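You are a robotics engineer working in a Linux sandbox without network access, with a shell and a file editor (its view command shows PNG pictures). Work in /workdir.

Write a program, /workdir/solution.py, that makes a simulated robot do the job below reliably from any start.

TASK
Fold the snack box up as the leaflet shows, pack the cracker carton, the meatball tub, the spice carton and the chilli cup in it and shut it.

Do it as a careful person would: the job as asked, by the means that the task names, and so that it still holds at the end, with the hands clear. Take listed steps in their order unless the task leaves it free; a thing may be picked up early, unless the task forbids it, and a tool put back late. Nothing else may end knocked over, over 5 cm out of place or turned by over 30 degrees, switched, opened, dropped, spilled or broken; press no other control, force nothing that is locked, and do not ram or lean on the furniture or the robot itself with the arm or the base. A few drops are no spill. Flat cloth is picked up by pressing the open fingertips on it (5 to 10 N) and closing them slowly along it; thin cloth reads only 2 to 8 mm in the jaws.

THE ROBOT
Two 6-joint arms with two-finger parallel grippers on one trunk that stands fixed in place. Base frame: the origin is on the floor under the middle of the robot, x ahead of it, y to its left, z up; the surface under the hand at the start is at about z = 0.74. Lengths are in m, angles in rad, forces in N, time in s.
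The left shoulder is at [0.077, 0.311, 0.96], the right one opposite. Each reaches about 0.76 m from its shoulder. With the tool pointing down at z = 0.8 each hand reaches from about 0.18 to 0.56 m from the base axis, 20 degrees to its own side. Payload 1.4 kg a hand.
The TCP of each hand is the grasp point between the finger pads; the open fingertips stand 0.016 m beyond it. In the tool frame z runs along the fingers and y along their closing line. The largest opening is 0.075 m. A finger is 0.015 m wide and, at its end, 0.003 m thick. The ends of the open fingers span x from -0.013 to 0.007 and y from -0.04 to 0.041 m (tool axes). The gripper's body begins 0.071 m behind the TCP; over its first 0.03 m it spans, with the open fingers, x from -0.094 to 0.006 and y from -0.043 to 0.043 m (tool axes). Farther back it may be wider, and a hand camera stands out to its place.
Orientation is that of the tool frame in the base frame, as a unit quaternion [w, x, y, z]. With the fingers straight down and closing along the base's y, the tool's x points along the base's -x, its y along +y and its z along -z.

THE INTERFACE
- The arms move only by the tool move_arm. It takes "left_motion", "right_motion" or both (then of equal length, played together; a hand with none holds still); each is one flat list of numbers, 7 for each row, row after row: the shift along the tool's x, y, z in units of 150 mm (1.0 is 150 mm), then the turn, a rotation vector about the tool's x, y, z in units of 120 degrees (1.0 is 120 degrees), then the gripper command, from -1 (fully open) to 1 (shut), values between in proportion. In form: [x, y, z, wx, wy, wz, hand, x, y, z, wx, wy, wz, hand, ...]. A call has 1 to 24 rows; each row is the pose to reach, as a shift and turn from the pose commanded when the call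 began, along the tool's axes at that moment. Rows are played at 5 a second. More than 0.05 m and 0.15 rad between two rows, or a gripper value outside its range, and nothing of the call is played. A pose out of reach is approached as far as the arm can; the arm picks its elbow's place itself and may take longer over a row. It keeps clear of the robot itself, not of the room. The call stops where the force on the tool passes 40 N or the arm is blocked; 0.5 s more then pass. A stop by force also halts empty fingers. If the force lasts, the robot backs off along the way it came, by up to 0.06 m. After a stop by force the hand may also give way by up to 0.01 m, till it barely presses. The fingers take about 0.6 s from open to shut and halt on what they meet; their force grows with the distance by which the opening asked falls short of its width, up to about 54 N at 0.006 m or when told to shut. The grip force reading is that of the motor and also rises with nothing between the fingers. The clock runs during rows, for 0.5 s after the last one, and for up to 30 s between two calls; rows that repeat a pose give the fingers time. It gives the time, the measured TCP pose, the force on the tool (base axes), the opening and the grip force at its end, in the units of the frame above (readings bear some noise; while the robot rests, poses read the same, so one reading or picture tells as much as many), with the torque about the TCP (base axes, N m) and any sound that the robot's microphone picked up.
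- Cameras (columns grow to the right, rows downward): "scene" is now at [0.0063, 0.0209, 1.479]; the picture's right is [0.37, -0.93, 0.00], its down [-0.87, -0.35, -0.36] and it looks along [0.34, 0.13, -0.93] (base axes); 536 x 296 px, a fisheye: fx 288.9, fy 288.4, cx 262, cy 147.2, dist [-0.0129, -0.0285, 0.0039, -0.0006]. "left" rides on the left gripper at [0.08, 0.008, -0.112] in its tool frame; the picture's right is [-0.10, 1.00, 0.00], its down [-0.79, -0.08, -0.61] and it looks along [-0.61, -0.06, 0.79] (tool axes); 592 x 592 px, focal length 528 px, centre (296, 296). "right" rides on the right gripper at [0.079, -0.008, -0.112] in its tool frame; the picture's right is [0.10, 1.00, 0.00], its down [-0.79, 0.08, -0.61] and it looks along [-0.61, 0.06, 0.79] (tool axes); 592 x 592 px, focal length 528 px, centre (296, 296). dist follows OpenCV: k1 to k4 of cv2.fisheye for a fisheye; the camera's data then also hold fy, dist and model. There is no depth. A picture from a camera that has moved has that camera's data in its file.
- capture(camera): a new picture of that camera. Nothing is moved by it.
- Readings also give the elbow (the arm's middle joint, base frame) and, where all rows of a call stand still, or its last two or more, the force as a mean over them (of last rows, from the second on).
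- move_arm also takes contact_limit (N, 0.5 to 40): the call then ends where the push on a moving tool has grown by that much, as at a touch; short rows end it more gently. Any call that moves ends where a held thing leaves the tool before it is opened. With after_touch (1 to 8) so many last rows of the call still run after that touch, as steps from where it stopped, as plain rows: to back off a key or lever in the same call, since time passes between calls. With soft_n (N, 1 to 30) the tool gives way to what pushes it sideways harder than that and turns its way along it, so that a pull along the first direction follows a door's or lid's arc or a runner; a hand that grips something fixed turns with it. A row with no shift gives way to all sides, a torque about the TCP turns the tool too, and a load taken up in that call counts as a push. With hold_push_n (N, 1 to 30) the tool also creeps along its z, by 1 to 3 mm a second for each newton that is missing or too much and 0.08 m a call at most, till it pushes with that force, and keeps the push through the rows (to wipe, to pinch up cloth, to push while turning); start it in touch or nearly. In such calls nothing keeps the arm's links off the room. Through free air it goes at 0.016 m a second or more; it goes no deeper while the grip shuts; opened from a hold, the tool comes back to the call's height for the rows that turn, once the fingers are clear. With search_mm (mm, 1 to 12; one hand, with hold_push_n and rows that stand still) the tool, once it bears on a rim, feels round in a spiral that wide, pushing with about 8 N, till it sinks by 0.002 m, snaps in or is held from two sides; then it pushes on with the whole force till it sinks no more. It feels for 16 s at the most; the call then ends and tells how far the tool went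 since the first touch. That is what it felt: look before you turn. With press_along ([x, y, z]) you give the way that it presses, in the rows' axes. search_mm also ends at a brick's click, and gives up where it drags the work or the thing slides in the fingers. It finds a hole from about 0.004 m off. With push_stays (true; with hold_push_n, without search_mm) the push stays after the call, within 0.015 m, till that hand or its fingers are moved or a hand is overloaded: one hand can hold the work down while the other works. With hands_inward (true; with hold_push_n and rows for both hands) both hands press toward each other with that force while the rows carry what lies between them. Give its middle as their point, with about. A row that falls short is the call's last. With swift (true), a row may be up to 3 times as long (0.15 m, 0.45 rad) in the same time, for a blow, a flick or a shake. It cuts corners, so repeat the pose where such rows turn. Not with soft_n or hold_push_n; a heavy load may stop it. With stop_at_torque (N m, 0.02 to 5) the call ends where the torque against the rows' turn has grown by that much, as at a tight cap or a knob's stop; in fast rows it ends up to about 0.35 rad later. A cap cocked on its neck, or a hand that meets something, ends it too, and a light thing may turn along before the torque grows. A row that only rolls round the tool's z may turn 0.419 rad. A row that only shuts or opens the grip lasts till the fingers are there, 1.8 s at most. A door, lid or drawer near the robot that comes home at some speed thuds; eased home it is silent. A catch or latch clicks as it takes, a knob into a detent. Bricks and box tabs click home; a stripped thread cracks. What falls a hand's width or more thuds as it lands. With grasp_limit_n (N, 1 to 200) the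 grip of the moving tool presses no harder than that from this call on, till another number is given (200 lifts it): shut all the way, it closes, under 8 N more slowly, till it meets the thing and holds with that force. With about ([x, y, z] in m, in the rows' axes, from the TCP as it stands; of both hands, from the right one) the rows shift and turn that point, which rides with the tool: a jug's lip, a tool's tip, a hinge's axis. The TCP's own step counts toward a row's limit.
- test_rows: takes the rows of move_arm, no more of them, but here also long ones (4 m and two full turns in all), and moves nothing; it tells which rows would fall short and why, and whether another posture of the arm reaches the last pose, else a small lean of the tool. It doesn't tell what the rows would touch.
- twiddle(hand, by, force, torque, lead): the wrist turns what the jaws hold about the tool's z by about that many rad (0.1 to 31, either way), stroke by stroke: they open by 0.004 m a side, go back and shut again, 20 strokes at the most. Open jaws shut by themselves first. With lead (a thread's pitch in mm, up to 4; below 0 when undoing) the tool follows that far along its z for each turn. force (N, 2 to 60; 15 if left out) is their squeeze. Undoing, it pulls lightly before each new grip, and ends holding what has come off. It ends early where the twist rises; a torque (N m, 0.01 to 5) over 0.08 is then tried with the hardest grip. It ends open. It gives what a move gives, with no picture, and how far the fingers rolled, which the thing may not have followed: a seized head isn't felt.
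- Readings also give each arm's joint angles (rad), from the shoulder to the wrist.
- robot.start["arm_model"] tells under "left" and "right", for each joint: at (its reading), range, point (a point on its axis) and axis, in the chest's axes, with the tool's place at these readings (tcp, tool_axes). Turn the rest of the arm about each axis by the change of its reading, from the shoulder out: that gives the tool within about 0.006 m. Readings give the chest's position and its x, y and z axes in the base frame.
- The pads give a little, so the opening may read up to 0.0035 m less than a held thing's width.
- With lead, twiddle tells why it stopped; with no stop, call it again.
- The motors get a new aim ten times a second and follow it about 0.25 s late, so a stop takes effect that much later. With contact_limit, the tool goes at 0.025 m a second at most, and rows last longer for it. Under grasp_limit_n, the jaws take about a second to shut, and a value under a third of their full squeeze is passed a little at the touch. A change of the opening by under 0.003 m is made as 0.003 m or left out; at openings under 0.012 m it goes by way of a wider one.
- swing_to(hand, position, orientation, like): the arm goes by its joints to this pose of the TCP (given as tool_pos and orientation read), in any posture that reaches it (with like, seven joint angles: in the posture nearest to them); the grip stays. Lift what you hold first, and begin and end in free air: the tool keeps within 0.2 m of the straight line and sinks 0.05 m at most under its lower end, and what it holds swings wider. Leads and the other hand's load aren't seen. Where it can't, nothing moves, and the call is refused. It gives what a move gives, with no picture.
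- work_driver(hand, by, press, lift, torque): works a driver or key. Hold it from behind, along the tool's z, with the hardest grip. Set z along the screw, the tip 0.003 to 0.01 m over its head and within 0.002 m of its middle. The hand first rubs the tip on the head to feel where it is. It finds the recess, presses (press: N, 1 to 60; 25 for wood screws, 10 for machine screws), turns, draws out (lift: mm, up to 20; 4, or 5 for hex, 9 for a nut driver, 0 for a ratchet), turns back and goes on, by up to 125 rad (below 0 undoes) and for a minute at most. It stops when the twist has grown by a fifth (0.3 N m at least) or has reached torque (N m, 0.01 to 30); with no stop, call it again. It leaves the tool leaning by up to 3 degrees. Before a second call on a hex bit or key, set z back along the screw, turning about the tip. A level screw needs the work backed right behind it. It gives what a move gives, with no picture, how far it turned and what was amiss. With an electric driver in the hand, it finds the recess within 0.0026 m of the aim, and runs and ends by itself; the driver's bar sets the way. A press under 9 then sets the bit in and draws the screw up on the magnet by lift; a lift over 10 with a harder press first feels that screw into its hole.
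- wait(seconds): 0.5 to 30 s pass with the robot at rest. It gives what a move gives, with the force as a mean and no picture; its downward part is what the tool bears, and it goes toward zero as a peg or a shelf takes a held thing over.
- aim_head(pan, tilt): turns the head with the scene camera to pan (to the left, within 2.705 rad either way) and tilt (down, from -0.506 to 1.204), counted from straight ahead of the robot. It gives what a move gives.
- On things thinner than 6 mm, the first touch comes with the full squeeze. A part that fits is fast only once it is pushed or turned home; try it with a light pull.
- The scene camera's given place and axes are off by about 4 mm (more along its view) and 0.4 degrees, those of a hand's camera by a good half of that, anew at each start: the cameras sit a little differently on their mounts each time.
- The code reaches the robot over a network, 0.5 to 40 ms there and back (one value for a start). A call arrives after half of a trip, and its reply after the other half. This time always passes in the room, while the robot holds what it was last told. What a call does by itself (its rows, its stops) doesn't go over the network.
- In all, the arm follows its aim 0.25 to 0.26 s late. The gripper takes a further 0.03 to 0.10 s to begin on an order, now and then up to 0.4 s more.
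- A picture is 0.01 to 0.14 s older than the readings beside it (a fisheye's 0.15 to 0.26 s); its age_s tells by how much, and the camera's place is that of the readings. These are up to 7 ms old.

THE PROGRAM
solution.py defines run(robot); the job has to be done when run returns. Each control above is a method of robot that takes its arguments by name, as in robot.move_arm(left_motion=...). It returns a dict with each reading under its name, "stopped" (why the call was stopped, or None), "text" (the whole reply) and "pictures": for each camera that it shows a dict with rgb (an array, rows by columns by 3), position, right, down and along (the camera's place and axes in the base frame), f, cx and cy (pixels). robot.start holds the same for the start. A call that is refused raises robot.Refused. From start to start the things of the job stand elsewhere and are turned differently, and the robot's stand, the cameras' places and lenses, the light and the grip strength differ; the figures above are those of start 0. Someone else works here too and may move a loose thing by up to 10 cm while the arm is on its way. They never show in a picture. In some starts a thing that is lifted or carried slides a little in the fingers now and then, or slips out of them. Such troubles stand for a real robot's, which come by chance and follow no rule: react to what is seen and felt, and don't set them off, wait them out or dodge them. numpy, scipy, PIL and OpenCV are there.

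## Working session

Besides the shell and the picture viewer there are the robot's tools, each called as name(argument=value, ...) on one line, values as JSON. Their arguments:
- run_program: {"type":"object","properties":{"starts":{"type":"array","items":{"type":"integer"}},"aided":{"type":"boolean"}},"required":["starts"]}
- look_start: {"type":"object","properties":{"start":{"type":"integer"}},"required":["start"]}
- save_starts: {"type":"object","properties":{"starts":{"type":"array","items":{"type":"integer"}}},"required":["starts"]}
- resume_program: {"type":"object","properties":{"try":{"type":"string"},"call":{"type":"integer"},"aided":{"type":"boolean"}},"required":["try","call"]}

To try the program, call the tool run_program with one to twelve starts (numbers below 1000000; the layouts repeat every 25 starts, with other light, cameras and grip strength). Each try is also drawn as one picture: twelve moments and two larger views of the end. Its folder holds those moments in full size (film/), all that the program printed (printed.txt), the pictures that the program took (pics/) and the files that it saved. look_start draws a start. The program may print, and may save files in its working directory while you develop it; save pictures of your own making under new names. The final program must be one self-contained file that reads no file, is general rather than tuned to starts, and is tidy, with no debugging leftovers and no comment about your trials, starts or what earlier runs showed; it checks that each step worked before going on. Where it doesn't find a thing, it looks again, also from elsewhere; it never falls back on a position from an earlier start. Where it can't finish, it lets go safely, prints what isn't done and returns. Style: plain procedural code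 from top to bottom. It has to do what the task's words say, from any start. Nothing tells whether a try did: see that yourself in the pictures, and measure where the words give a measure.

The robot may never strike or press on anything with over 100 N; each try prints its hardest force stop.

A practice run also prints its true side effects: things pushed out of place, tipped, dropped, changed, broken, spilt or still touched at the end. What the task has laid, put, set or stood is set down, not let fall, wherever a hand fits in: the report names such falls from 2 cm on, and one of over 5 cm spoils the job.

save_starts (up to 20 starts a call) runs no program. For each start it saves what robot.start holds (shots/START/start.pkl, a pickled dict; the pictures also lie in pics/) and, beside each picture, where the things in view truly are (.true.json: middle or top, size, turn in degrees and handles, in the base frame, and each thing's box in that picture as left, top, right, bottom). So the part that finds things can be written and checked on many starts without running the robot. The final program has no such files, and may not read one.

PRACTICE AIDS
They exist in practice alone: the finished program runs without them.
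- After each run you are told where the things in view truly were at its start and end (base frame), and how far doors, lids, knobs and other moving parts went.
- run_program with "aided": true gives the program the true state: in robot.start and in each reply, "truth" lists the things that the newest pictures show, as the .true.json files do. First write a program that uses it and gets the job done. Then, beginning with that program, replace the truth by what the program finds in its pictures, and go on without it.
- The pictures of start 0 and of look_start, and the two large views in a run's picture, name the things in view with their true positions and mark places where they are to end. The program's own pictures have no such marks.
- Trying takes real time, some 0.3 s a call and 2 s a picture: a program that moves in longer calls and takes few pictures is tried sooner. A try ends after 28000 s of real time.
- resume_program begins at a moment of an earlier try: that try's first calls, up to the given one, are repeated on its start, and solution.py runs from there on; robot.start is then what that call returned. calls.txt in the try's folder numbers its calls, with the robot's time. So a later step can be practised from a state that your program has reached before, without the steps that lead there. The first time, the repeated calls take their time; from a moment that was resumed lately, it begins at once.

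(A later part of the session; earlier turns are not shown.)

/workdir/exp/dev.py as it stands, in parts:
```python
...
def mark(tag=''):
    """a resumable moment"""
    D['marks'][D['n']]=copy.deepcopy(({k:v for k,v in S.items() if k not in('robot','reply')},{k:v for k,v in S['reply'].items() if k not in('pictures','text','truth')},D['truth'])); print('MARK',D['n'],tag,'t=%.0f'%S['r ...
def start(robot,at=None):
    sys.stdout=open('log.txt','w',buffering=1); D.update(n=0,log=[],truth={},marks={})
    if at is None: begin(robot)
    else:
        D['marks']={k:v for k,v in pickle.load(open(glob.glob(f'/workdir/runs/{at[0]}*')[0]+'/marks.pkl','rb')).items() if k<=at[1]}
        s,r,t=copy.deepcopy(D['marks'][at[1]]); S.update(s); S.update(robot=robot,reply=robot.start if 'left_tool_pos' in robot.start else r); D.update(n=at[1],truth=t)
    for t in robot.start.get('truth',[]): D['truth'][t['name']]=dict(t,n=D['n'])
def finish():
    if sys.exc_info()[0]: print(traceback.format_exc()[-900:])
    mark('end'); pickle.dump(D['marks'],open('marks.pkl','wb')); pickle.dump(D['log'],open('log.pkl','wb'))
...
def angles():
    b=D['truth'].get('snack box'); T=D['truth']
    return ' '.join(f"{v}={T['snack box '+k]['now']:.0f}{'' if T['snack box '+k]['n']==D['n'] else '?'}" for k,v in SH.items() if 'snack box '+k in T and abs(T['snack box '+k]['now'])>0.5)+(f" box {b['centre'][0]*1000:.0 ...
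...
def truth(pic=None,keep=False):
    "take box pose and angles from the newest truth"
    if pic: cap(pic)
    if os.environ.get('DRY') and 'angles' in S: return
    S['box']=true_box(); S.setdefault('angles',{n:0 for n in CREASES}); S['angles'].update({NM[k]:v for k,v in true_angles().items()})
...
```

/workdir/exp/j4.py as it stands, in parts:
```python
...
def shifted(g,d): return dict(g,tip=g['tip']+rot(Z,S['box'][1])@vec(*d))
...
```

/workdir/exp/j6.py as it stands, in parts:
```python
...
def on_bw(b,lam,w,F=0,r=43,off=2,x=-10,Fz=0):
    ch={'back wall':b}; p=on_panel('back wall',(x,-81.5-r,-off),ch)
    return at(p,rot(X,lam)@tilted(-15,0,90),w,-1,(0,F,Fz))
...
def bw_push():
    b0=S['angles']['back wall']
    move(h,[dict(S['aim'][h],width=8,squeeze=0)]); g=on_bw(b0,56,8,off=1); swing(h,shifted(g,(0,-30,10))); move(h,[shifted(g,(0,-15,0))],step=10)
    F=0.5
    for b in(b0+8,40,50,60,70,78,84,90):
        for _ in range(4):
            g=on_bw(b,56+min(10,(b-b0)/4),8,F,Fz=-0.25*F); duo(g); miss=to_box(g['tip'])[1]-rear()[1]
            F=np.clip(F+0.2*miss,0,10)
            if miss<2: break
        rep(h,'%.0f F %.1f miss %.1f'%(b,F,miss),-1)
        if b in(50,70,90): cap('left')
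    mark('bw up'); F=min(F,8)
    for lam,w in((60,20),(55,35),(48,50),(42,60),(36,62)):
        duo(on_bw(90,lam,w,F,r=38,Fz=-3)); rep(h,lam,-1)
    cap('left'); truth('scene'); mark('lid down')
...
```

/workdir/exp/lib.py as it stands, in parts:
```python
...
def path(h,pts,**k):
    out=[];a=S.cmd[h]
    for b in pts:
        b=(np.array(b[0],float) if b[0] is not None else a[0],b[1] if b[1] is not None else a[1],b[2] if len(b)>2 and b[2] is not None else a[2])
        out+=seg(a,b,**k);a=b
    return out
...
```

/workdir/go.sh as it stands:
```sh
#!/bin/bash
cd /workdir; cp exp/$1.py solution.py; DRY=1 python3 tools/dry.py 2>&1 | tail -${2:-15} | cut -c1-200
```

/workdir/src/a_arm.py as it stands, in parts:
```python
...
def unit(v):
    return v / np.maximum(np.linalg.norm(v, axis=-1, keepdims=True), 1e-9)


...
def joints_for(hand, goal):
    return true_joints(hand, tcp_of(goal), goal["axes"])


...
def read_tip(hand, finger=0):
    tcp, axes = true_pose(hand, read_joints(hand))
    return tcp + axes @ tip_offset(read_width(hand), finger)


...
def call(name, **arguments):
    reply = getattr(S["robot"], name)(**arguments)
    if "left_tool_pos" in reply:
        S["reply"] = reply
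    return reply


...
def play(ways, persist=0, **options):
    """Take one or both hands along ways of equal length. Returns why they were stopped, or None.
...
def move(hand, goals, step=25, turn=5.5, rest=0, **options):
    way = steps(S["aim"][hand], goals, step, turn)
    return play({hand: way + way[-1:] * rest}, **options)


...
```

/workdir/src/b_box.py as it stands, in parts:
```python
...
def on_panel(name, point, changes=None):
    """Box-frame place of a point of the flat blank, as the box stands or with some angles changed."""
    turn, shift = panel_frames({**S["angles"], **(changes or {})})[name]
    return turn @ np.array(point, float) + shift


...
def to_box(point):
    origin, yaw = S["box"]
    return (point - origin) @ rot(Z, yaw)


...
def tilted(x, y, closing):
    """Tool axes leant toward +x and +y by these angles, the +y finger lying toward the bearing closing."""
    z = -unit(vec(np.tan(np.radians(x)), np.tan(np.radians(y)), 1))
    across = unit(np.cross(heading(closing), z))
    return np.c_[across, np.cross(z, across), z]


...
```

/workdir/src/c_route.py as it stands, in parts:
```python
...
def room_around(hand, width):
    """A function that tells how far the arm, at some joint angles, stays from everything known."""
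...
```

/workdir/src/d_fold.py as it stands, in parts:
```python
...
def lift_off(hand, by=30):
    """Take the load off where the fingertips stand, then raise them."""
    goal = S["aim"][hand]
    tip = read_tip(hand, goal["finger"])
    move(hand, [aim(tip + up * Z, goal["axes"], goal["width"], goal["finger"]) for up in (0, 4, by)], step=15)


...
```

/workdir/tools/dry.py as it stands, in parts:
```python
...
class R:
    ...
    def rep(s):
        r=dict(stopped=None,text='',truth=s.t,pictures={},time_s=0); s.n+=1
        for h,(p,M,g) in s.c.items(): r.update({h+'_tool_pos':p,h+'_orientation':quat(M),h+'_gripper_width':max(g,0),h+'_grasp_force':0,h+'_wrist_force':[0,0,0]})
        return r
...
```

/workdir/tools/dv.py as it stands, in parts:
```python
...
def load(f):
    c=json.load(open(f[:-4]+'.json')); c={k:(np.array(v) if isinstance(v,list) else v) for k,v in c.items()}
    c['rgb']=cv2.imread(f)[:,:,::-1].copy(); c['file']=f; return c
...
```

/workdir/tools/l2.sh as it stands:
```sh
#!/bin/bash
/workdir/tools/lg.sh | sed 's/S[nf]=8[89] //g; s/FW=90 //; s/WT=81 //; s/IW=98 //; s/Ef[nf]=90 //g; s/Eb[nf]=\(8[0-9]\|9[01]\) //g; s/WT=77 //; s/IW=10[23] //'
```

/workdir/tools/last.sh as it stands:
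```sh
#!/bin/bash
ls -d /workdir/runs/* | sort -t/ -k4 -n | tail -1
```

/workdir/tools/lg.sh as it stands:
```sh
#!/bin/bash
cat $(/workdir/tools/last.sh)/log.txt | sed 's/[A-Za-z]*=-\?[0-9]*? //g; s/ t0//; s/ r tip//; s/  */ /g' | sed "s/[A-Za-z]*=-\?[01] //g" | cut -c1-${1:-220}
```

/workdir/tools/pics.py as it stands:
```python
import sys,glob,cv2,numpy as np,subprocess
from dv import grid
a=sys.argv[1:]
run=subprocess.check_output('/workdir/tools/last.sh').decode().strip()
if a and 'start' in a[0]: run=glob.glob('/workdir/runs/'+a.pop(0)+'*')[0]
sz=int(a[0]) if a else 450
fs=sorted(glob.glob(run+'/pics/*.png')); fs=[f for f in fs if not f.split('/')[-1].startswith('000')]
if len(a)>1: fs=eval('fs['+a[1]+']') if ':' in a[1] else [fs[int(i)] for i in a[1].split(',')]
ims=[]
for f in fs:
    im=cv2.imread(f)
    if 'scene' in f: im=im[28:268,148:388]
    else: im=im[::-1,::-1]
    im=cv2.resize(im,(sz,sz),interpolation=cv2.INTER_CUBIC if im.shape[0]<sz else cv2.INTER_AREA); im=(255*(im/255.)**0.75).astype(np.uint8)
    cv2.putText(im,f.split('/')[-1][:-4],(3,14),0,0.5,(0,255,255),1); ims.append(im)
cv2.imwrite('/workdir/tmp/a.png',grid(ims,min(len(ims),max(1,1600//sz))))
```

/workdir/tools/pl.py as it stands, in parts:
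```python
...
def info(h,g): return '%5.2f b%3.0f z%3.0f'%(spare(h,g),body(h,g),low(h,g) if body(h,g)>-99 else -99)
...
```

```bash
cd /workdir; sed -i 's/g=on_bw(b0,56,8,off=1)/g=on_bw(b0,52,8,off=1)/; s/56+min(10,(b-b0)\/4)/52+min(14,(b-b0)\/3)/' exp/j6.py; ./go.sh j6 22; cd tools; python3 pics.py 082_start4 400 "2,3,4,7"
```

```text
  route right 6 room 43 -11 0.2s
call 474 ['run:26', 'bw_push:11', 'swing:96'] row 22 right body 2 .. row 23 right body 2
```

View /workdir/tmp/a.png

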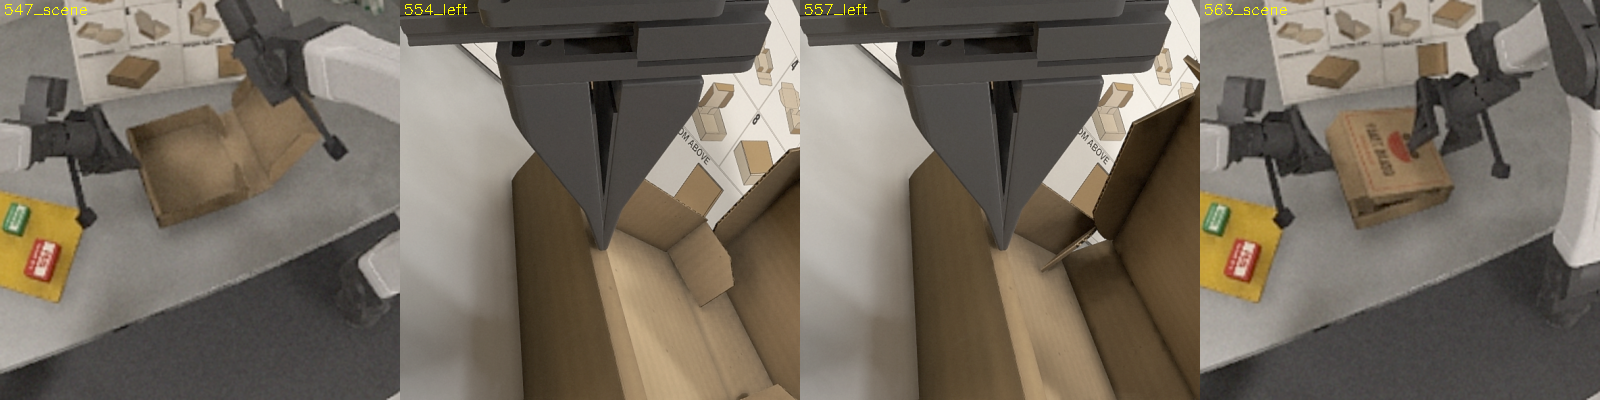

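```bash
cd /workdir; cat > tmp/p10.py <<'E'
import sys; sys.path[:0]=['/workdir/exp','/workdir/tools']
from pl import *
from j6 import *
m=pickle.load(open('/workdir/runs/082_start4/marks.pkl','rb'))[471]; S.update(m[0]); S['reply']=m[1]; S['leaflet']=600
print(S['angles'],S['box'])
for lam in(52,56,60,64,68):
  for d in((0,-30,10),(0,-30,0),(0,-40,0),(0,-20,0)):
    g=shifted(on_bw(18,lam,8,off=1),d)
    print(lam,d,'%.0f'%room_around('right',8)(joints_for('right',g)),info('right',g))
E
python3 tmp/p10.py
```

```text
{'front wall': 89.6, 'wall top': 76.9, 'inner wall': 102.0, 'back wall': 17.1, 'lid': 42.3, 'flap': 57.9, 'far side': 88.5, 'far front ear': 89.8, 'far back ear': 76.7, 'far wing': 98.8, 'near side': 89.2, 'near front ear': 89.6, 'near back ear': 89.5, 'near wing': 97.6} (array([ 418., -188.,  740.]), -3.0)
52 (0, -30, 10) -12  0.63 b 97 z 30
52 (0, -30, 0) -7  0.63 b 97 z 20
52 (0, -40, 0) 1  0.63 b 96 z 20
52 (0, -20, 0) -14  0.62 b 97 z 20
56 (0, -30, 10) -4  0.57 b 97 z 21
56 (0, -30, 0) 0  0.57 b 97 z 11
56 (0, -40, 0) 3  0.58 b 96 z 11
56 (0, -20, 0) -8  0.57 b 97 z 11
60 (0, -30, 10) 3  0.52 b 96 z 12
60 (0, -30, 0) 2  0.52 b 97 z  2
60 (0, -40, 0) 2  0.53 b 96 z  2
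60 (0, -20, 0) -0  0.51 b 97 z  2
64 (0, -30, 10) 4  0.47 b 96 z  3
64 (0, -30, 0) -6  0.47 b 97 z -7
64 (0, -40, 0) -6  0.48 b 97 z -7
64 (0, -20, 0) -6  0.46 b 98 z -7
68 (0, -30, 10) -5  0.43 b 97 z -6
68 (0, -30, 0) -15  0.43 b 99 z-16
68 (0, -40, 0) -15  0.44 b 98 z-16
68 (0, -20, 0) -15  0.41 b 99 z-16
```

```bash
cd /workdir; sed -i 's/g=on_bw(b0,52,8,off=1)/g=on_bw(b0,57,8,off=1)/; s/52+min(14,(b-b0)\/3)/57+min(9,(b-b0)\/4)/; s/shifted(g,(0,-30,10))/shifted(g,(0,-45,8))/' exp/j6.py; ./go.sh j6 22
```

```text
  route right 5 room 43 10 0.2s
```

resume_program(try="082_start4", call=471, aided=true)

```text
start 4: the program ran to its end; ended at 707 s after 31 calls; force stops 0; side effects: snack box roll is still touched; snack box lid is still touched; picture: runs/083_start4/film.png
truly, at the start (base frame, m): snack box middle [0.392, -0.187, 0.741], turned -180.0 degrees; cracker carton middle [0.344, 0.103, 0.761], turned 144.0 degrees; snack box inside top [0.392, -0.189, 0.743], turned -180.0 degrees; meatball tub middle [0.513, 0.233, 0.762], turned 144.0 degrees; spice carton middle [0.437, 0.128, 0.76], turned 144.0 degrees; chilli cup middle [0.414, 0.225, 0.761], turned 144.0 degrees; snack box right front ear middle [0.275, -0.08, 0.741], turned to -0.0 degrees (shut 90.0, open 0.0); snack box right side middle [0.275, -0.187, 0.741], turned to 0.0 degrees (shut 90.0, open 0.0); goods board middle [0.426, 0.173, 0.746], turned 144.0 degrees; snack box front wall middle [0.391, -0.081, 0.741], turned to -0.0 degrees (shut 90.0, open 0.0); snack box wall top middle [0.391, -0.053, 0.741], turned to -0.0 degrees (shut 90.0, open 0.0); snack box inner wall middle [0.391, -0.025, 0.741], turned to -0.0 degrees (shut 90.0, open 0.0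); snack box right back ear middle [0.276, -0.293, 0.741], turned to 0.0 degrees (shut 90.0, open 0.0); snack box back wall middle [0.392, -0.293, 0.741], turned to -0.0 degrees (shut 90.0, open 0.0); snack box left front ear middle [0.507, -0.079, 0.741], turned to -0.0 degrees (shut 90.0, open 0.0); snack box left side middle [0.508, -0.186, 0.741], turned to 0.0 degrees (shut 90.0, open 0.0)
truly, at the end (base frame, m): snack box middle [0.416, -0.179, 0.741], turned 175.0 degrees; cracker carton middle [0.344, 0.103, 0.761], turned 144.0 degrees; meatball tub middle [0.513, 0.233, 0.762], turned 144.0 degrees; spice carton middle [0.437, 0.128, 0.76], turned 144.0 degrees; chilli cup middle [0.414, 0.225, 0.761], turned 144.0 degrees; snack box wall top middle [0.422, -0.102, 0.791], turned to 76.9 degrees (shut 90.0, open 0.0); snack box lid flap middle [0.422, -0.105, 0.84], turned to 57.8 degrees (shut 90.0, open 0.0); snack box front wall middle [0.423, -0.098, 0.766], turned to 90.5 degrees (shut 90.0, open 0.0); snack box inner wall middle [0.422, -0.105, 0.768], turned to 102.0 degrees (shut 90.0, open 0.0); snack box back wall middle [0.409, -0.261, 0.766], turned to 88.3 degrees (shut 90.0, open 0.0); snack box lid middle [0.415, -0.192, 0.821], turned to 68.3 degrees (shut 90.0, open 0.0); snack box left back ear middle [0.474, -0.263, 0.767], turned to 89.5 degrees (shut 90.0, open 0.0); snack box right lid wing middle [0.332, -0.175, 0.805], turned to 97.5 degrees (shut 90.0, open 0.0); snack box right side middle [0.324, -0.172, 0.766], turned to 89.2 degrees (shut 90.0, open 0.0); snack box left lid wing middle [0.5, -0.189, 0.805], turned to 98.7 degrees (shut 90.0, open 0.0); snack box left side middle [0.508, -0.187, 0.766], turned to 88.6 degrees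 (shut 90.0, open 0.0)
truly, parts that move: snack box right front ear turns from 90 (shut) to 0 (open) degrees: -0 at the start, -0 to 89.9 on the way, 89.7 at the end; snack box right side turns from 90 (shut) to 0 (open) degrees: 0 at the start, 0 to 89.2 on the way, 89.2 at the end; snack box front wall turns from 90 (shut) to 0 (open) degrees: -0 at the start, -0 to 90.6 on the way, 90.5 at the end; snack box wall top turns from 90 (shut) to 0 (open) degrees: -0 at the start, -0 to 77.2 on the way, 76.9 at the end; snack box inner wall turns from 90 (shut) to 0 (open) degrees: -0 at the start, -0 to 103.1 on the way, 102 at the end; snack box right back ear turns from 90 (shut) to 0 (open) degrees: 0 at the start, 0 to 89.6 on the way, 89.6 at the end; snack box back wall turns from 90 (shut) to 0 (open) degrees: -0 at the start, -0 to 89.4 on the way, 88.3 at the end; snack box left front ear turns from 90 (shut) to 0 (open) degrees: -0 at the start, -0 to -0 on the way, -0 at the end
```

```bash
cd /workdir; tools/l2.sh; cd tools; python3 pics.py 320
```

```text
 route right 5 room 43 10 0.2s
480 25 F 8.0 miss 6.4 [ -11.9 -128.1 10.8] F [ 0.8 8.8 -1.3] w 7.6 0.1 | Ebf=78 BW=21 L=42 Wn=98 Wf=99 box 418 -183 0 y-3
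484 40 F 10.0 miss 5.4 [ -16.5 -121.8 13.9] F [ 0.8 10.6 0.4] w 7.6 0.2 | BW=25 L=42 Wn=98 Wf=99 box 416 -180 1 y-5
487 50 F 7.5 miss -12.3 [-16.3 -99.2 35.1] F [ 0.6 5.3 -1.4] w 8.1 0.0 | BW=66 L=40 Wn=98 box 416 -179 0 y-5
489 60 F 5.0 miss -12.6 [-18.9 -93. 39. ] F [-0.3 2. -0.6] w 8.1 0.2 | FW=91 BW=74 L=40 Wn=98 box 416 -179 0 y-5
490 70 F 3.9 miss -5.6 [-16.1 -93.4 39.5] F [-0.5 2.2 -0. ] w 7.9 0.0 | BW=73 L=40 Wn=98 Wf=99 box 416 -179 0 y-5
492 78 F 3.0 miss -4.7 [-14.4 -88.7 40.9] F [-1. 1. 0.5] w 7.9 0.0 | BW=79 L=41 Wn=98 Wf=99 box 416 -179 0 y-5
493 84 F 2.6 miss -1.8 [-13.1 -87.2 42.2] F [-0.4 1.9 -0.1] w 8.1 0.1 | BW=81 L=42 Wn=98 Wf=99 box 416 -179 0 y-5
494 90 F 2.3 miss -1.5 [-12.8 -83. 43.2] F [-0.4 1.6 -0. ] w 7.9 0.1 | BW=85 L=42 Wn=98 box 416 -179 0 y-5
MARK 495 bw up t=702
496 60 [-12.3 -84.7 36.1] F [-0.4 1.6 -1.8] w 20.1 0.5 | BW=89 L=47 LF=58 Wn=98 box 416 -179 0 y-5
497 55 [-13.7 -83.9 33.1] F [-0.7 0.6 -0.5] w 35.1 0.2 | FW=91 BW=89 L=53 LF=58 Wn=98 Wf=99 box 416 -179 0 y-5
498 48 [-16.1 -81.9 34.3] F [-0.7 0.1 0.2] w 50.1 0.0 | BW=87 L=60 LF=58 Wn=98 box 416 -179 0 y-5
499 42 [-17.4 -80.3 34.2] F [-0.7 -0.2 0.6] w 60.0 0.1 | BW=88 L=64 LF=58 Wn=98 box 416 -179 0 y-5
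500 36 [-17.7 -79.7 35. ] F [-0.6 0. 0.1] w 63.0 0.1 | BW=88 L=68 LF=58 Wn=98 box 416 -179 0 y-5
MARK 502 lid down t=707
MARK 502 end t=707
```

View /workdir/tmp/a.png

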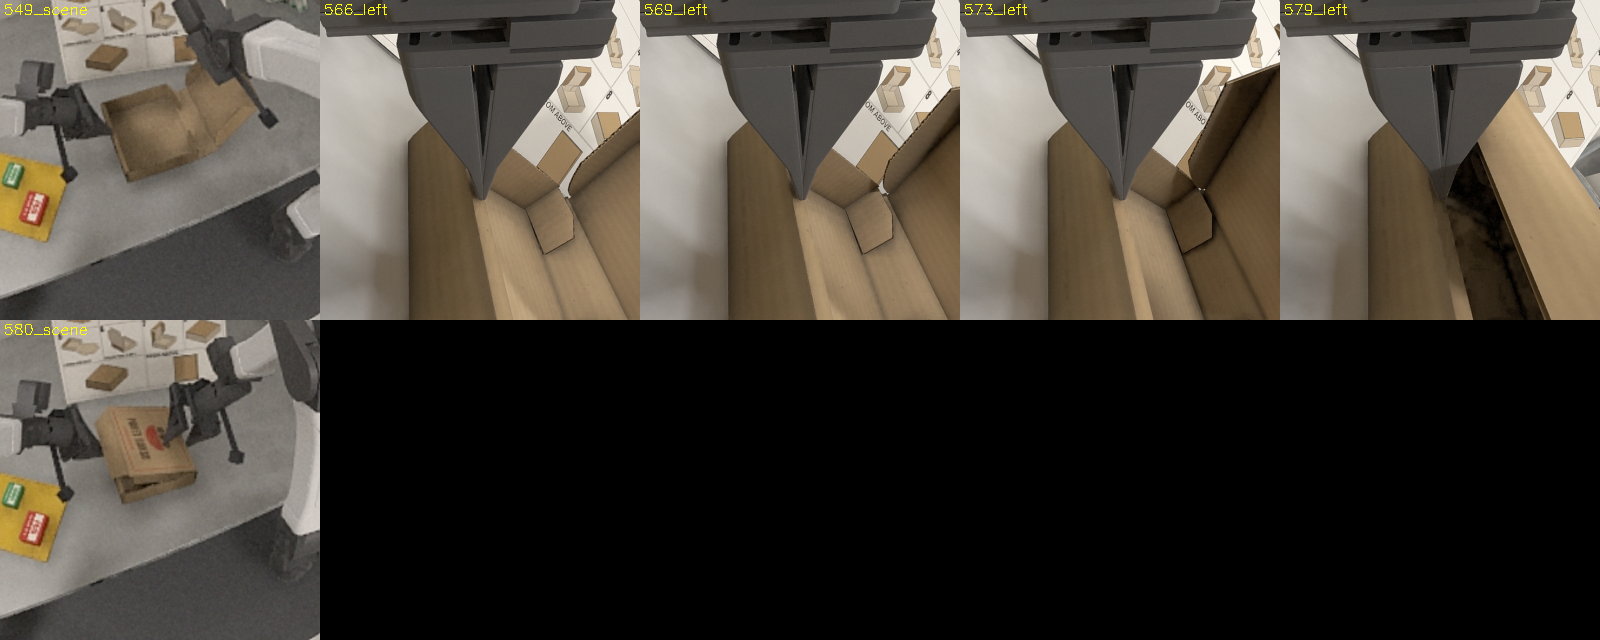

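```bash
cd /workdir
cat > exp/j7.py <<'E'
import sys; sys.path.insert(0,'/workdir/exp')
from j6 import *
def on_flap(e,phi,F,d=29,off=0,lam=50,x=10,b=88):
    ch={'back wall':b,'lid':180-b-e,'flap':phi}; p=on_panel('flap',(x,-284-d,-off-2),ch)
    hinge=on_panel('lid',(x,-130.6,0),ch)
    return at(p,tilted(-10,lam,90),0,0,F*unit(hinge-p)-0.7*Z*(off==0))
def tuck():
    R0=S['aim'][h]; fy=rot(Z,S['box'][1])@Y
    right=lambda F:dict(R0,force=(1.5+0.85*F)*fy-4*Z)
    move(h,[right(0)]); t=to_box(read_tip(l)); R=tilted(-10,50,90)
    move(l,[at(t,R,0),at(t+[0,6,6],R,0),at(t+[0,40,15],R,0)],step=12)
    truth('scene'); e0=180-S['angles']['back wall']-S['angles']['lid']; p0=S['angles']['flap']; print(angles())
    g=on_flap(e0,p0,0,off=12); move(l,[shifted(g,(0,20,0)),g],step=12); rep(l,'pre'); cap('left')
    F=0.3
    for e,phi in((e0-2,p0+2),(20,70),(19.5,80),(19,90),(18.5,99),(18,106),(15,104),(12,101),(10,99)):
        for _ in range(4):
            g=on_flap(e,phi,F); play({l:[g],h:[right(F)]}); miss=to_box(read_tip(l))[1]-to_box(g['tip'])[1]
            F=np.clip(F+0.18*miss,0,9)
            if miss<2.5: break
        rep(l,'%.0f %.0f F %.1f miss %.1f dz %.1f'%(e,phi,F,miss,read_tip(l)[2]-g['tip'][2]))
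        if phi in(80,106,99): cap('left')
    mark('tucked')
    t=to_box(read_tip(l))
    for f in(0.6*F,0.3*F,0): play({l:[at(t+[0,6*(1-f/F),4*(1-f/F)],R,0,0,-f*Y)],h:[right(f)]})
    move(l,[at(t+[0,20,12],R,0),at(t+[0,25,50],R,0)],step=12); truth('scene'); print(angles()); cap('left')
    R=tilted(-10,30,90); move(l,[at([0,58,105],R,0)]); move(l,[at([0,58,70],R,0),at([0,58,60],R,0,0,(0,0,-4)),at([0,58,52],R,0,0,(0,0,-10))],step=6,rest=1); rep(l,'press')
    g=dict(S['aim'][h],force=0*Z); move(h,[g,shifted(g,(0,-12,10)),shifted(g,(0,-40,60))],step=12); rep(l,'right off')
    lift_off(l,60); cap('left'); truth('scene'); print(angles()); call('wait',seconds=10); truth('scene'); print(angles())
def run(robot):
    start(robot,('083',502)); S['leaflet']=600
    try: tuck()
    except Exception as e: print('FAIL',e); raise
    finally: finish()
E
./go.sh j7 22
```

```text
(no output)
```

resume_program(try="083_start4", call=502, aided=true)

```text
start 4: the program ran to its end; ended at 742 s after 32 calls; force stops 0; side effects: snack box flap is still touched; picture: runs/084_start4/film.png
truly, at the start (base frame, m): snack box middle [0.392, -0.187, 0.741], turned -180.0 degrees; cracker carton middle [0.344, 0.103, 0.761], turned 144.0 degrees; snack box inside top [0.392, -0.189, 0.743], turned -180.0 degrees; meatball tub middle [0.513, 0.233, 0.762], turned 144.0 degrees; spice carton middle [0.437, 0.128, 0.76], turned 144.0 degrees; chilli cup middle [0.414, 0.225, 0.761], turned 144.0 degrees; snack box right front ear middle [0.275, -0.08, 0.741], turned to -0.0 degrees (shut 90.0, open 0.0); snack box right side middle [0.275, -0.187, 0.741], turned to 0.0 degrees (shut 90.0, open 0.0); goods board middle [0.426, 0.173, 0.746], turned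 144.0 degrees; snack box front wall middle [0.391, -0.081, 0.741], turned to -0.0 degrees (shut 90.0, open 0.0); snack box wall top middle [0.391, -0.053, 0.741], turned to -0.0 degrees (shut 90.0, open 0.0); snack box inner wall middle [0.391, -0.025, 0.741], turned to -0.0 degrees (shut 90.0, open 0.0); snack box right back ear middle [0.276, -0.293, 0.741], turned to 0.0 degrees (shut 90.0, open 0.0); snack box back wall middle [0.392, -0.293, 0.741], turned to -0.0 degrees (shut 90.0, open 0.0); snack box left front ear middle [0.507, -0.079, 0.741], turned to -0.0 degrees (shut 90.0, open 0.0); snack box left side middle [0.508, -0.186, 0.741], turned to 0.0 degrees (shut 90.0, open 0.0)
truly, at the end (base frame, m): snack box middle [0.416, -0.189, 0.742], turned 175.0 degrees; cracker carton middle [0.344, 0.103, 0.761], turned 144.0 degrees; meatball tub middle [0.513, 0.233, 0.762], turned 144.0 degrees; spice carton middle [0.437, 0.128, 0.76], turned 144.0 degrees; chilli cup middle [0.414, 0.225, 0.761], turned 144.0 degrees; snack box lid flap middle [0.423, -0.12, 0.853], turned to 44.1 degrees (shut 90.0, open 0.0); snack box wall top middle [0.424, -0.111, 0.791], turned to 77.0 degrees (shut 90.0, open 0.0); snack box lid middle [0.415, -0.207, 0.825], turned to 69.1 degrees (shut 90.0, open 0.0); snack box inner wall middle [0.423, -0.115, 0.768], turned to 102.0 degrees (shut 90.0, open 0.0); snack box front wall middle [0.424, -0.108, 0.766], turned to 89.6 degrees (shut 90.0, open 0.0); snack box back wall middle [0.408, -0.273, 0.766], turned to 84.3 degrees (shut 90.0, open 0.0); snack box right lid wing middle [0.331, -0.188, 0.809], turned to 96.9 degrees (shut 90.0, open 0.0); snack box left lid wing middle [0.5, -0.204, 0.809], turned to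 97.9 degrees (shut 90.0, open 0.0); snack box right side middle [0.325, -0.181, 0.766], turned to 89.1 degrees (shut 90.0, open 0.0); snack box left side middle [0.508, -0.198, 0.766], turned to 88.9 degrees (shut 90.0, open 0.0); snack box leaflet middle [0.692, -0.283, 0.873], turned -102.0 degrees
truly, parts that move: snack box right front ear turns from 90 (shut) to 0 (open) degrees: -0 at the start, -0 to -0 on the way, -0 at the end; snack box right side turns from 90 (shut) to 0 (open) degrees: 0 at the start, 0 to 89.2 on the way, 89.1 at the end; snack box front wall turns from 90 (shut) to 0 (open) degrees: -0 at the start, -0 to 90.6 on the way, 89.6 at the end; snack box wall top turns from 90 (shut) to 0 (open) degrees: -0 at the start, -0 to 77 on the way, 77 at the end; snack box inner wall turns from 90 (shut) to 0 (open) degrees: -0 at the start, -0 to 102 on the way, 102 at the end; snack box right back ear turns from 90 (shut) to 0 (open) degrees: 0 at the start, 0 to 89.6 on the way, 89.6 at the end; snack box back wall turns from 90 (shut) to 0 (open) degrees: -0 at the start, -0 to 89.4 on the way, 84.3 at the end; snack box left front ear turns from 90 (shut) to 0 (open) degrees: -0 at the start, -0 to -0 on the way, -0 at the end
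```

```bash
cd /workdir; tools/l2.sh; cd tools; python3 pics.py 320 "1:"
```

```text
BW=85 L=72 LF=58 Wn=98 Wf=99 box 416 -179 0 y-5
506 pre l tip [ 12.3 89. 107.8] F [-0.5 0.5 -0.1] w 0.0 31.3 | BW=85 L=73 LF=58 Wn=98 Wf=99 box 416 -179 0 y-5
508 20 60 F 0.5 miss 1.1 dz -3.5 l tip [ 8.9 86.1 83.6] F [-0.3 0.3 -0. ] w 0.0 31.8 | BW=85 L=74 LF=59 Wn=98 Wf=99 box 415 -180 0 y-4
509 20 70 F 0.6 miss 0.4 dz -1.7 l tip [ 8.6 82.3 80.5] F [-0.1 0. -0.5] w 0.0 32.1 | BW=85 L=74 LF=62 Wn=98 Wf=99 box 415 -182 0 y-4
510 20 80 F 0.7 miss 0.8 dz -2.5 l tip [ 9.5 79. 75. ] F [-0.3 -0.2 -0.1] w 0.0 31.6 | BW=85 L=75 LF=67 Wn=97 Wf=98 box 415 -184 0 y-5
512 19 90 F 1.0 miss 1.4 dz -0.8 l tip [ 9.7 75.5 72.7] F [ 0.1 -1.2 -1. ] w 0.0 31.6 | BW=85 L=75 LF=72 Wn=97 Wf=98 box 415 -184 1 y-5
513 18 99 F 1.4 miss 2.4 dz -2.4 l tip [10.2 72.4 68.3] F [-0.2 -1. -0.7] w 0.0 31.8 | BW=86 L=75 LF=79 Wn=97 Wf=98 box 416 -184 0 y-5
515 18 106 F 1.7 miss 1.9 dz -1.1 l tip [10. 68.6 67.5] F [-0.1 -1.6 -0.9] w 0.0 32.1 | BW=86 L=75 LF=84 Wn=97 Wf=98 box 416 -185 1 y-5
517 15 104 F 1.7 miss -0.2 dz 0.6 l tip [ 9. 68.2 61.4] F [-0.3 -1. -0.7] w 0.0 31.9 | BW=86 L=77 LF=86 Wn=97 Wf=98 box 416 -185 1 y-5
518 12 101 F 1.4 miss -1.4 dz 1.7 l tip [ 9.3 68.9 54.8] F [ 0.2 -1.7 -1.1] w 0.0 31.8 | BW=86 L=77 LF=88 Wn=97 Wf=98 box 416 -185 1 y-5
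519 10 99 F 0.9 miss -3.0 dz 6.5 l tip [11.5 68.3 54.2] F [-0.2 -0.9 -1.3] w 0.0 31.5 | BW=86 L=77 LF=88 Wn=97 Wf=98 box 417 -186 1 y-6
MARK 520 tucked t=719
BW=85 L=73 LF=58 Wn=97 Wf=98 box 418 -184 0 y-6
528 press l tip [-3.2 66.5 54.9] F [ 0.8 -2.6 -12.1] w 0.0 31.9 | BW=87 L=90 LF=23 Wn=97 Wf=98 box 417 -189 0 y-5
529 right off l tip [-3.2 66.5 54.5] F [ 0.8 -2.5 -11.9] w 0.0 31.1 | BW=87 L=90 LF=20 Wn=97 Wf=98 box 417 -189 0 y-5
BW=84 L=70 LF=43 Wn=97 Wf=98 box 416 -189 1 y-5
BW=84 L=69 LF=44 Wn=97 Wf=98 box 416 -189 1 y-5
MARK 534 end t=742
```

View /workdir/tmp/a.png

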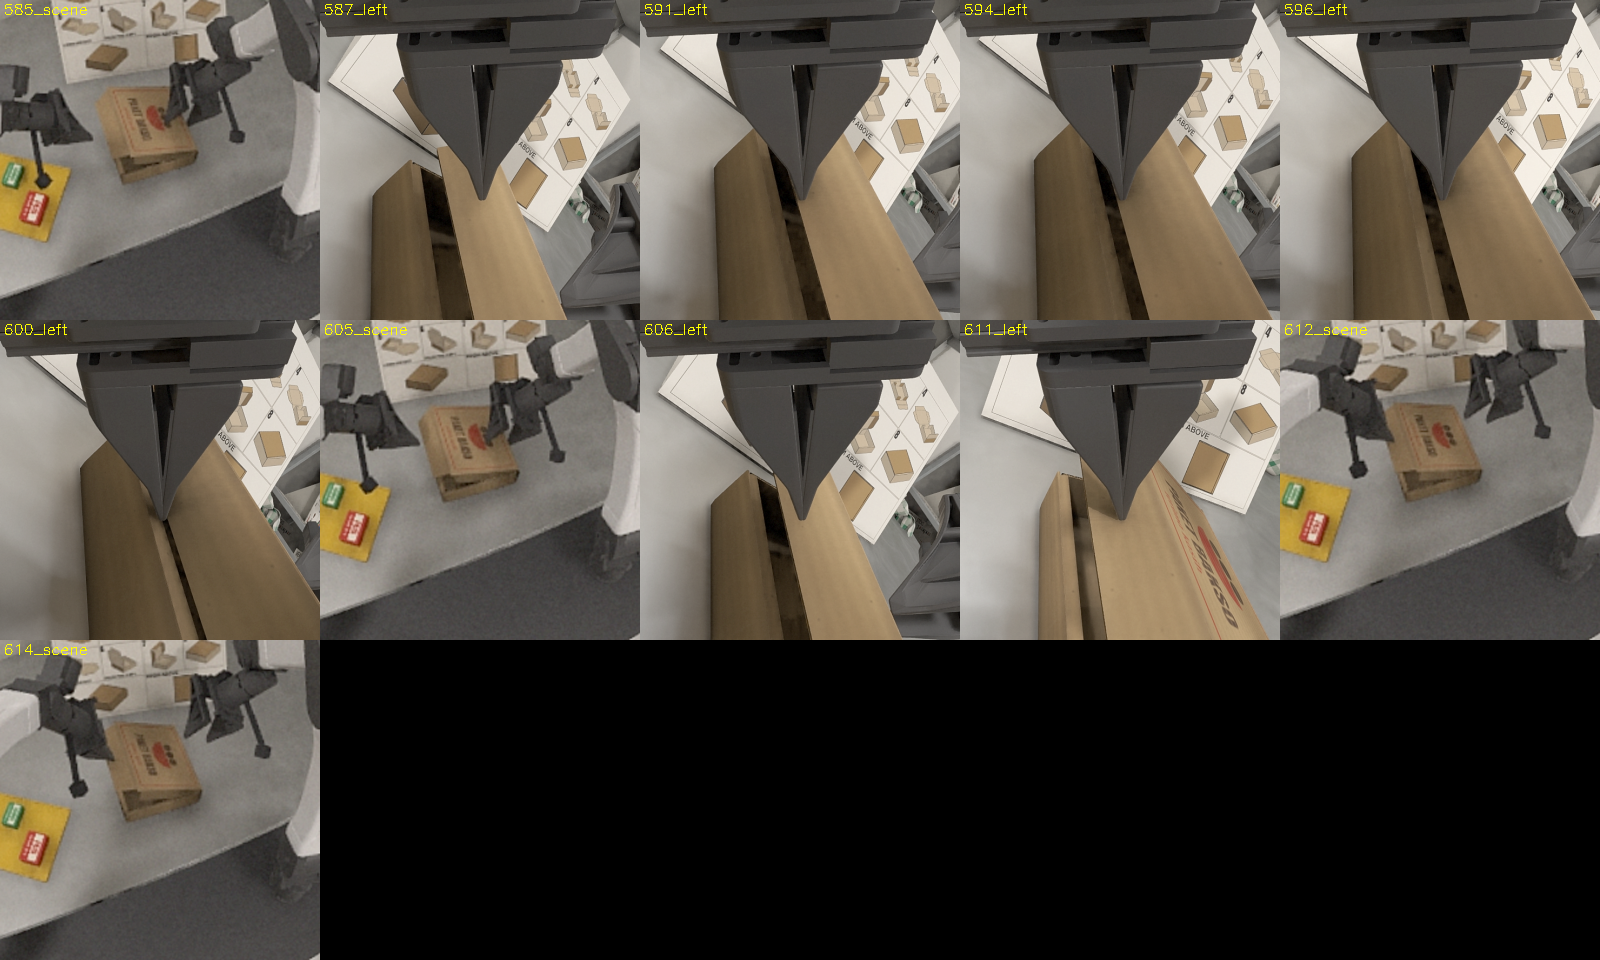

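```bash
cd /workdir; cat > exp/j8.py <<'E'
import sys; sys.path.insert(0,'/workdir/exp')
from j7 import *
def straddle(z,F,Fz,lam=30,w=68):
    return at([-12,-83.5+w*np.cos(np.radians(lam)),z],rot(X,lam)@tilted(-15,0,90),w,1,(0,F,-Fz))
def tuck():
    z0=to_box(read_tip(h,1))[2]; right=lambda F:straddle(z0,1.5+F,3)
    move(h,[right(0)]); rep(h,'right',1); t=to_box(read_tip(l)); R=tilted(-10,50,90)
    move(l,[at(t,R,0),at(t+[0,6,6],R,0),at(t+[0,40,15],R,0)],step=12)
    truth('scene'); e0=180-S['angles']['back wall']-S['angles']['lid']; p0=S['angles']['flap']; print(angles())
    g=on_flap(e0,p0,0,off=12,b=85); move(l,[shifted(g,(0,20,0)),g],step=12); rep(l,'pre')
    F=0.3
    for e,phi in((e0-2,p0+2),(20,75),(19.5,90),(19,102),(18.5,112),(16,115),(13,115)):
        for _ in range(4):
            g=on_flap(e,phi,F,b=85); play({l:[g],h:[right(F)]}); miss=to_box(read_tip(l))[1]-to_box(g['tip'])[1]
            F=np.clip(F+0.18*miss,0,5)
            if miss<2.5: break
        rep(l,'%.0f %.0f F %.1f miss %.1f dz %.1f'%(e,phi,F,miss,read_tip(l)[2]-g['tip'][2]))
        if phi in(112,115): cap('left')
    mark('tucked')
    for z,Fz in((62,5),(58,7),(55,9)):
        play({l:[g],h:[straddle(z,1.5+F,Fz)]}); rep(h,'down',1); rep(l)
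    cap('left'); t=to_box(read_tip(l))
    for f in(0.5*F,0): play({l:[at(t+[0,14*(1-f/F),8*(1-f/F)],R,0,0,-f*Y)],h:[straddle(53,1.5+f,9)]})
    move(l,[at([10,100,70],R,0),at([10,100,100],R,0)],step=12); truth('scene'); print(angles()); cap('left')
    R=tilted(-10,30,90); move(l,[at([0,58,105],R,0)]); move(l,[at([0,58,70],R,0),at([0,58,60],R,0,0,(0,0,-4)),at([0,58,52],R,0,0,(0,0,-10))],step=6,rest=1); rep(l,'press')
    g=dict(S['aim'][h],force=0*Z); move(h,[g,shifted(g,(0,-12,10)),shifted(g,(0,-40,60))],step=12); rep(l,'right off')
    lift_off(l,60); cap('left'); truth('scene'); print(angles()); call('wait',seconds=10); truth('scene'); print(angles())
def run(robot):
    start(robot,('083',502)); S['leaflet']=600
    try: tuck()
    except Exception as e: print('FAIL',e); raise
    finally: finish()
E
./go.sh j8 22
```

```text
         ~~~~^^
  File "/workdir/solution.py", line 23, in tuck
    for f in(0.5*F,0): play({l:[at(t+[0,14*(1-f/F),8*(1-f/F)],R,0,0,-f*Y)],h:[straddle(53,1.5+f,9)]})
                       ~~~~^^^^^^^^^^^^^^^^^^^^^^^^^^^^^^^^^^^^^^^^^^^^^^^^^^^^^^^^^^^^^^^^^^^^^^^^^^
  File "/workdir/exp/dev.py", line 63, in play
    return _play(ways,**o)
  File "/workdir/src/a_arm.py", line 246, in play
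    poses = {hand: [S["sent"][hand]] + commands(hand, way) for hand, way in ways.items()}
                                       ~~~~~~~~^^^^^^^^^^^
  File "/workdir/src/a_arm.py", line 235, in commands
    load /= max(1, np.linalg.norm(tcp - first) / MOST_SHIFT, np.linalg.norm(unspin(frame.T @ axes)) / MOST_TURN)
                                                                            ~~~~~~^^^^^^^^^^^^^^^^
  File "/workdir/src/a_arm.py", line 39, in unspin
    return Rotation.from_matrix(matrix).as_rotvec()
           ~~~~~~~~~~~~~~~~~~~~^^^^^^^^
  File "scipy/spatial/transform/_rotation.pyx", line 1159, in scipy.spatial.transform._rotation.Rotation.from_matrix
    u, s, vh = gufunc(a, signature=signature)
               ~~~~~~^^^^^^^^^^^^^^^^^^^^^^^^
    raise LinAlgError("SVD did not converge")
numpy.linalg.LinAlgError: SVD did not converge
```

resume_program(try="083_start4", call=502, aided=true)

```text
start 4: the program ran to its end; ended at 753 s after 44 calls; force stops 0; side effects: snack box flap is still touched; picture: runs/085_start4/film.png
truly, at the start (base frame, m): snack box middle [0.392, -0.187, 0.741], turned -180.0 degrees; cracker carton middle [0.344, 0.103, 0.761], turned 144.0 degrees; snack box inside top [0.392, -0.189, 0.743], turned -180.0 degrees; meatball tub middle [0.513, 0.233, 0.762], turned 144.0 degrees; spice carton middle [0.437, 0.128, 0.76], turned 144.0 degrees; chilli cup middle [0.414, 0.225, 0.761], turned 144.0 degrees; snack box right front ear middle [0.275, -0.08, 0.741], turned to -0.0 degrees (shut 90.0, open 0.0); snack box right side middle [0.275, -0.187, 0.741], turned to 0.0 degrees (shut 90.0, open 0.0); goods board middle [0.426, 0.173, 0.746], turned 144.0 degrees; snack box front wall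 middle [0.391, -0.081, 0.741], turned to -0.0 degrees (shut 90.0, open 0.0); snack box wall top middle [0.391, -0.053, 0.741], turned to -0.0 degrees (shut 90.0, open 0.0); snack box inner wall middle [0.391, -0.025, 0.741], turned to -0.0 degrees (shut 90.0, open 0.0); snack box right back ear middle [0.276, -0.293, 0.741], turned to 0.0 degrees (shut 90.0, open 0.0); snack box back wall middle [0.392, -0.293, 0.741], turned to -0.0 degrees (shut 90.0, open 0.0); snack box left front ear middle [0.507, -0.079, 0.741], turned to -0.0 degrees (shut 90.0, open 0.0); snack box left side middle [0.508, -0.186, 0.741], turned to 0.0 degrees (shut 90.0, open 0.0)
truly, at the end (base frame, m): snack box middle [0.416, -0.167, 0.742], turned 170.0 degrees; cracker carton middle [0.344, 0.103, 0.761], turned 144.0 degrees; spice carton middle [0.437, 0.128, 0.76], turned 144.0 degrees; chilli cup middle [0.414, 0.225, 0.761], turned 144.0 degrees; snack box lid flap middle [0.429, -0.093, 0.855], turned to -6.2 degrees (shut 90.0, open 0.0); snack box wall top middle [0.429, -0.089, 0.791], turned to 77.9 degrees (shut 90.0, open 0.0); snack box back wall middle [0.402, -0.249, 0.766], turned to 85.2 degrees (shut 90.0, open 0.0); snack box lid middle [0.413, -0.181, 0.818], turned to 73.5 degrees (shut 90.0, open 0.0); snack box inner wall middle [0.429, -0.093, 0.768], turned to 101.0 degrees (shut 90.0, open 0.0); snack box front wall middle [0.43, -0.086, 0.766], turned to 89.6 degrees (shut 90.0, open 0.0); snack box right lid wing middle [0.332, -0.157, 0.802], turned to 97.4 degrees (shut 90.0, open 0.0); snack box left lid wing middle [0.498, -0.186, 0.802], turned to 98.5 degrees (shut 90.0, open 0.0); snack box right side middle [0.325, -0.151, 0.766], turned to 89.1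 degrees (shut 90.0, open 0.0); snack box left side middle [0.506, -0.182, 0.766], turned to 89.1 degrees (shut 90.0, open 0.0); snack box leaflet middle [0.692, -0.283, 0.873], turned -102.0 degrees; goods board middle [0.426, 0.173, 0.746], turned 144.0 degrees
truly, parts that move: snack box right front ear turns from 90 (shut) to 0 (open) degrees: -0 at the start, -0 to -0 on the way, -0 at the end; snack box right side turns from 90 (shut) to 0 (open) degrees: 0 at the start, 0 to 89.2 on the way, 89.1 at the end; snack box front wall turns from 90 (shut) to 0 (open) degrees: -0 at the start, -0 to 90.5 on the way, 89.6 at the end; snack box wall top turns from 90 (shut) to 0 (open) degrees: -0 at the start, -0 to 77.9 on the way, 77.9 at the end; snack box inner wall turns from 90 (shut) to 0 (open) degrees: -0 at the start, -0 to 102 on the way, 101 at the end; snack box right back ear turns from 90 (shut) to 0 (open) degrees: 0 at the start, 0 to 0 on the way, 0 at the end; snack box back wall turns from 90 (shut) to 0 (open) degrees: -0 at the start, -0 to 90.5 on the way, 85.2 at the end; snack box left front ear turns from 90 (shut) to 0 (open) degrees: -0 at the start, -0 to -0 on the way, -0 at the end
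```

```bash
cd /workdir; tools/l2.sh; cd tools; python3 pics.py 320 "2:"
```

```text
503 right [-13.5 -33.6 71. ] F [ 1.2 5.4 -5.5] w 68.5 0.0 | BW=90 L=68 LF=60 Wn=98 Wf=99 box 416 -179 0 y-5
BW=90 L=69 LF=58 Wn=98 Wf=99 box 415 -172 0 y-4
506 pre l tip [ 11.5 90.1 100.5] F [-0.4 0.1 -0. ] w 0.0 31.6 | BW=90 L=70 LF=58 Wn=98 Wf=99 box 415 -172 0 y-4
508 19 60 F 1.1 miss 1.1 dz -3.8 l tip [ 8.3 84.3 78.7] F [ 0.2 -1. -0.3] w 0.0 32.0 | BW=87 L=78 LF=59 Wn=98 Wf=99 box 413 -165 0 y-5
509 20 75 F 1.5 miss 2.4 dz -2.9 l tip [ 8.4 79.9 77.4] F [-0.1 -1.1 -0.2] w 0.0 31.4 | BW=86 L=79 LF=61 Wn=98 Wf=99 box 413 -167 0 y-6
511 20 90 F 2.5 miss 2.4 dz -0.9 l tip [11. 73.8 73.8] F [-0. -2.6 -1.3] w 0.0 31.4 | BW=86 L=80 LF=73 Wn=98 Wf=99 box 414 -170 0 y-7
514 19 102 F 4.2 miss 2.4 dz 1.9 l tip [13.7 68.1 73.4] F [-0.1 -4.8 -2.1] w 0.0 32.2 | BW=86 L=79 LF=77 Wn=97 Wf=99 box 416 -173 0 y-8
518 18 112 F 5.0 miss 4.2 dz 4.1 l tip [15.6 65.1 73.6] F [ 0.2 -7.3 -3.3] w 0.0 32.5 | BW=86 L=79 LF=79 Wn=97 Wf=98 box 416 -175 0 y-9
523 16 115 F 5.0 miss 3.3 dz 10.4 l tip [16.7 63.5 73.5] F [ 0.3 -8. -3.7] w 0.0 32.1 | BW=86 L=79 LF=81 Wn=97 box 417 -176 0 y-10
528 13 115 F 5.0 miss 2.6 dz 17.9 l tip [17.1 63.2 73.3] F [ 1. -9.7 -4.7] w 0.0 32.0 | BW=86 L=79 LF=81 Wn=97 box 417 -176 0 y-10
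MARK 529 tucked t=728
530 down [-16.8 -25.8 67.4] F [ 2.7 10.7 -8.8] w 69.3 2.7 | BW=86 L=79 LF=81 Wn=97 box 417 -176 0 y-10
530 l tip [17.2 63.2 73.2] F [ 1. -9.7 -4.7] w 0.0 32.2 | BW=86 L=79 LF=81 Wn=97 box 417 -176 0 y-10
531 down [-17. -25.6 66.3] F [ 3.1 11.5 -12.3] w 69.6 4.5 | BW=86 L=79 LF=81 Wn=97 box 417 -176 0 y-10
531 l tip [17.2 63.2 73.2] F [ 1. -9.7 -4.7] w 0.0 31.2 | BW=86 L=79 LF=81 Wn=97 box 417 -176 0 y-10
532 down [-17.1 -25.6 65.7] F [ 3.6 12.5 -15.8] w 69.9 5.8 | BW=86 L=79 LF=81 Wn=97 box 417 -176 0 y-10
532 l tip [17.3 63.2 73.2] F [ 0.9 -9.6 -4.7] w 0.0 31.6 | BW=86 L=79 LF=81 Wn=97 box 417 -176 0 y-10
BW=90 L=86 LF=36 Wn=97 box 416 -172 0 y-9
540 press l tip [-5.8 59.5 51.5] F [ 0.4 0. -9.8] w 0.0 31.9 | WT=78 BW=89 L=90 LF=-22 Wn=97 box 416 -172 0 y-9
541 right off l tip [-6. 59.3 50.4] F [ 0.3 0.3 -9.5] w 0.0 31.1 | WT=78 BW=88 L=91 LF=-32 Wn=97 box 416 -172 0 y-9
WT=78 IW=101 BW=85 L=74 LF=-6 Wn=97 box 416 -167 1 y-10
WT=78 IW=101 BW=85 L=74 LF=-6 Wn=97 box 416 -167 1 y-10
MARK 546 end t=753
```

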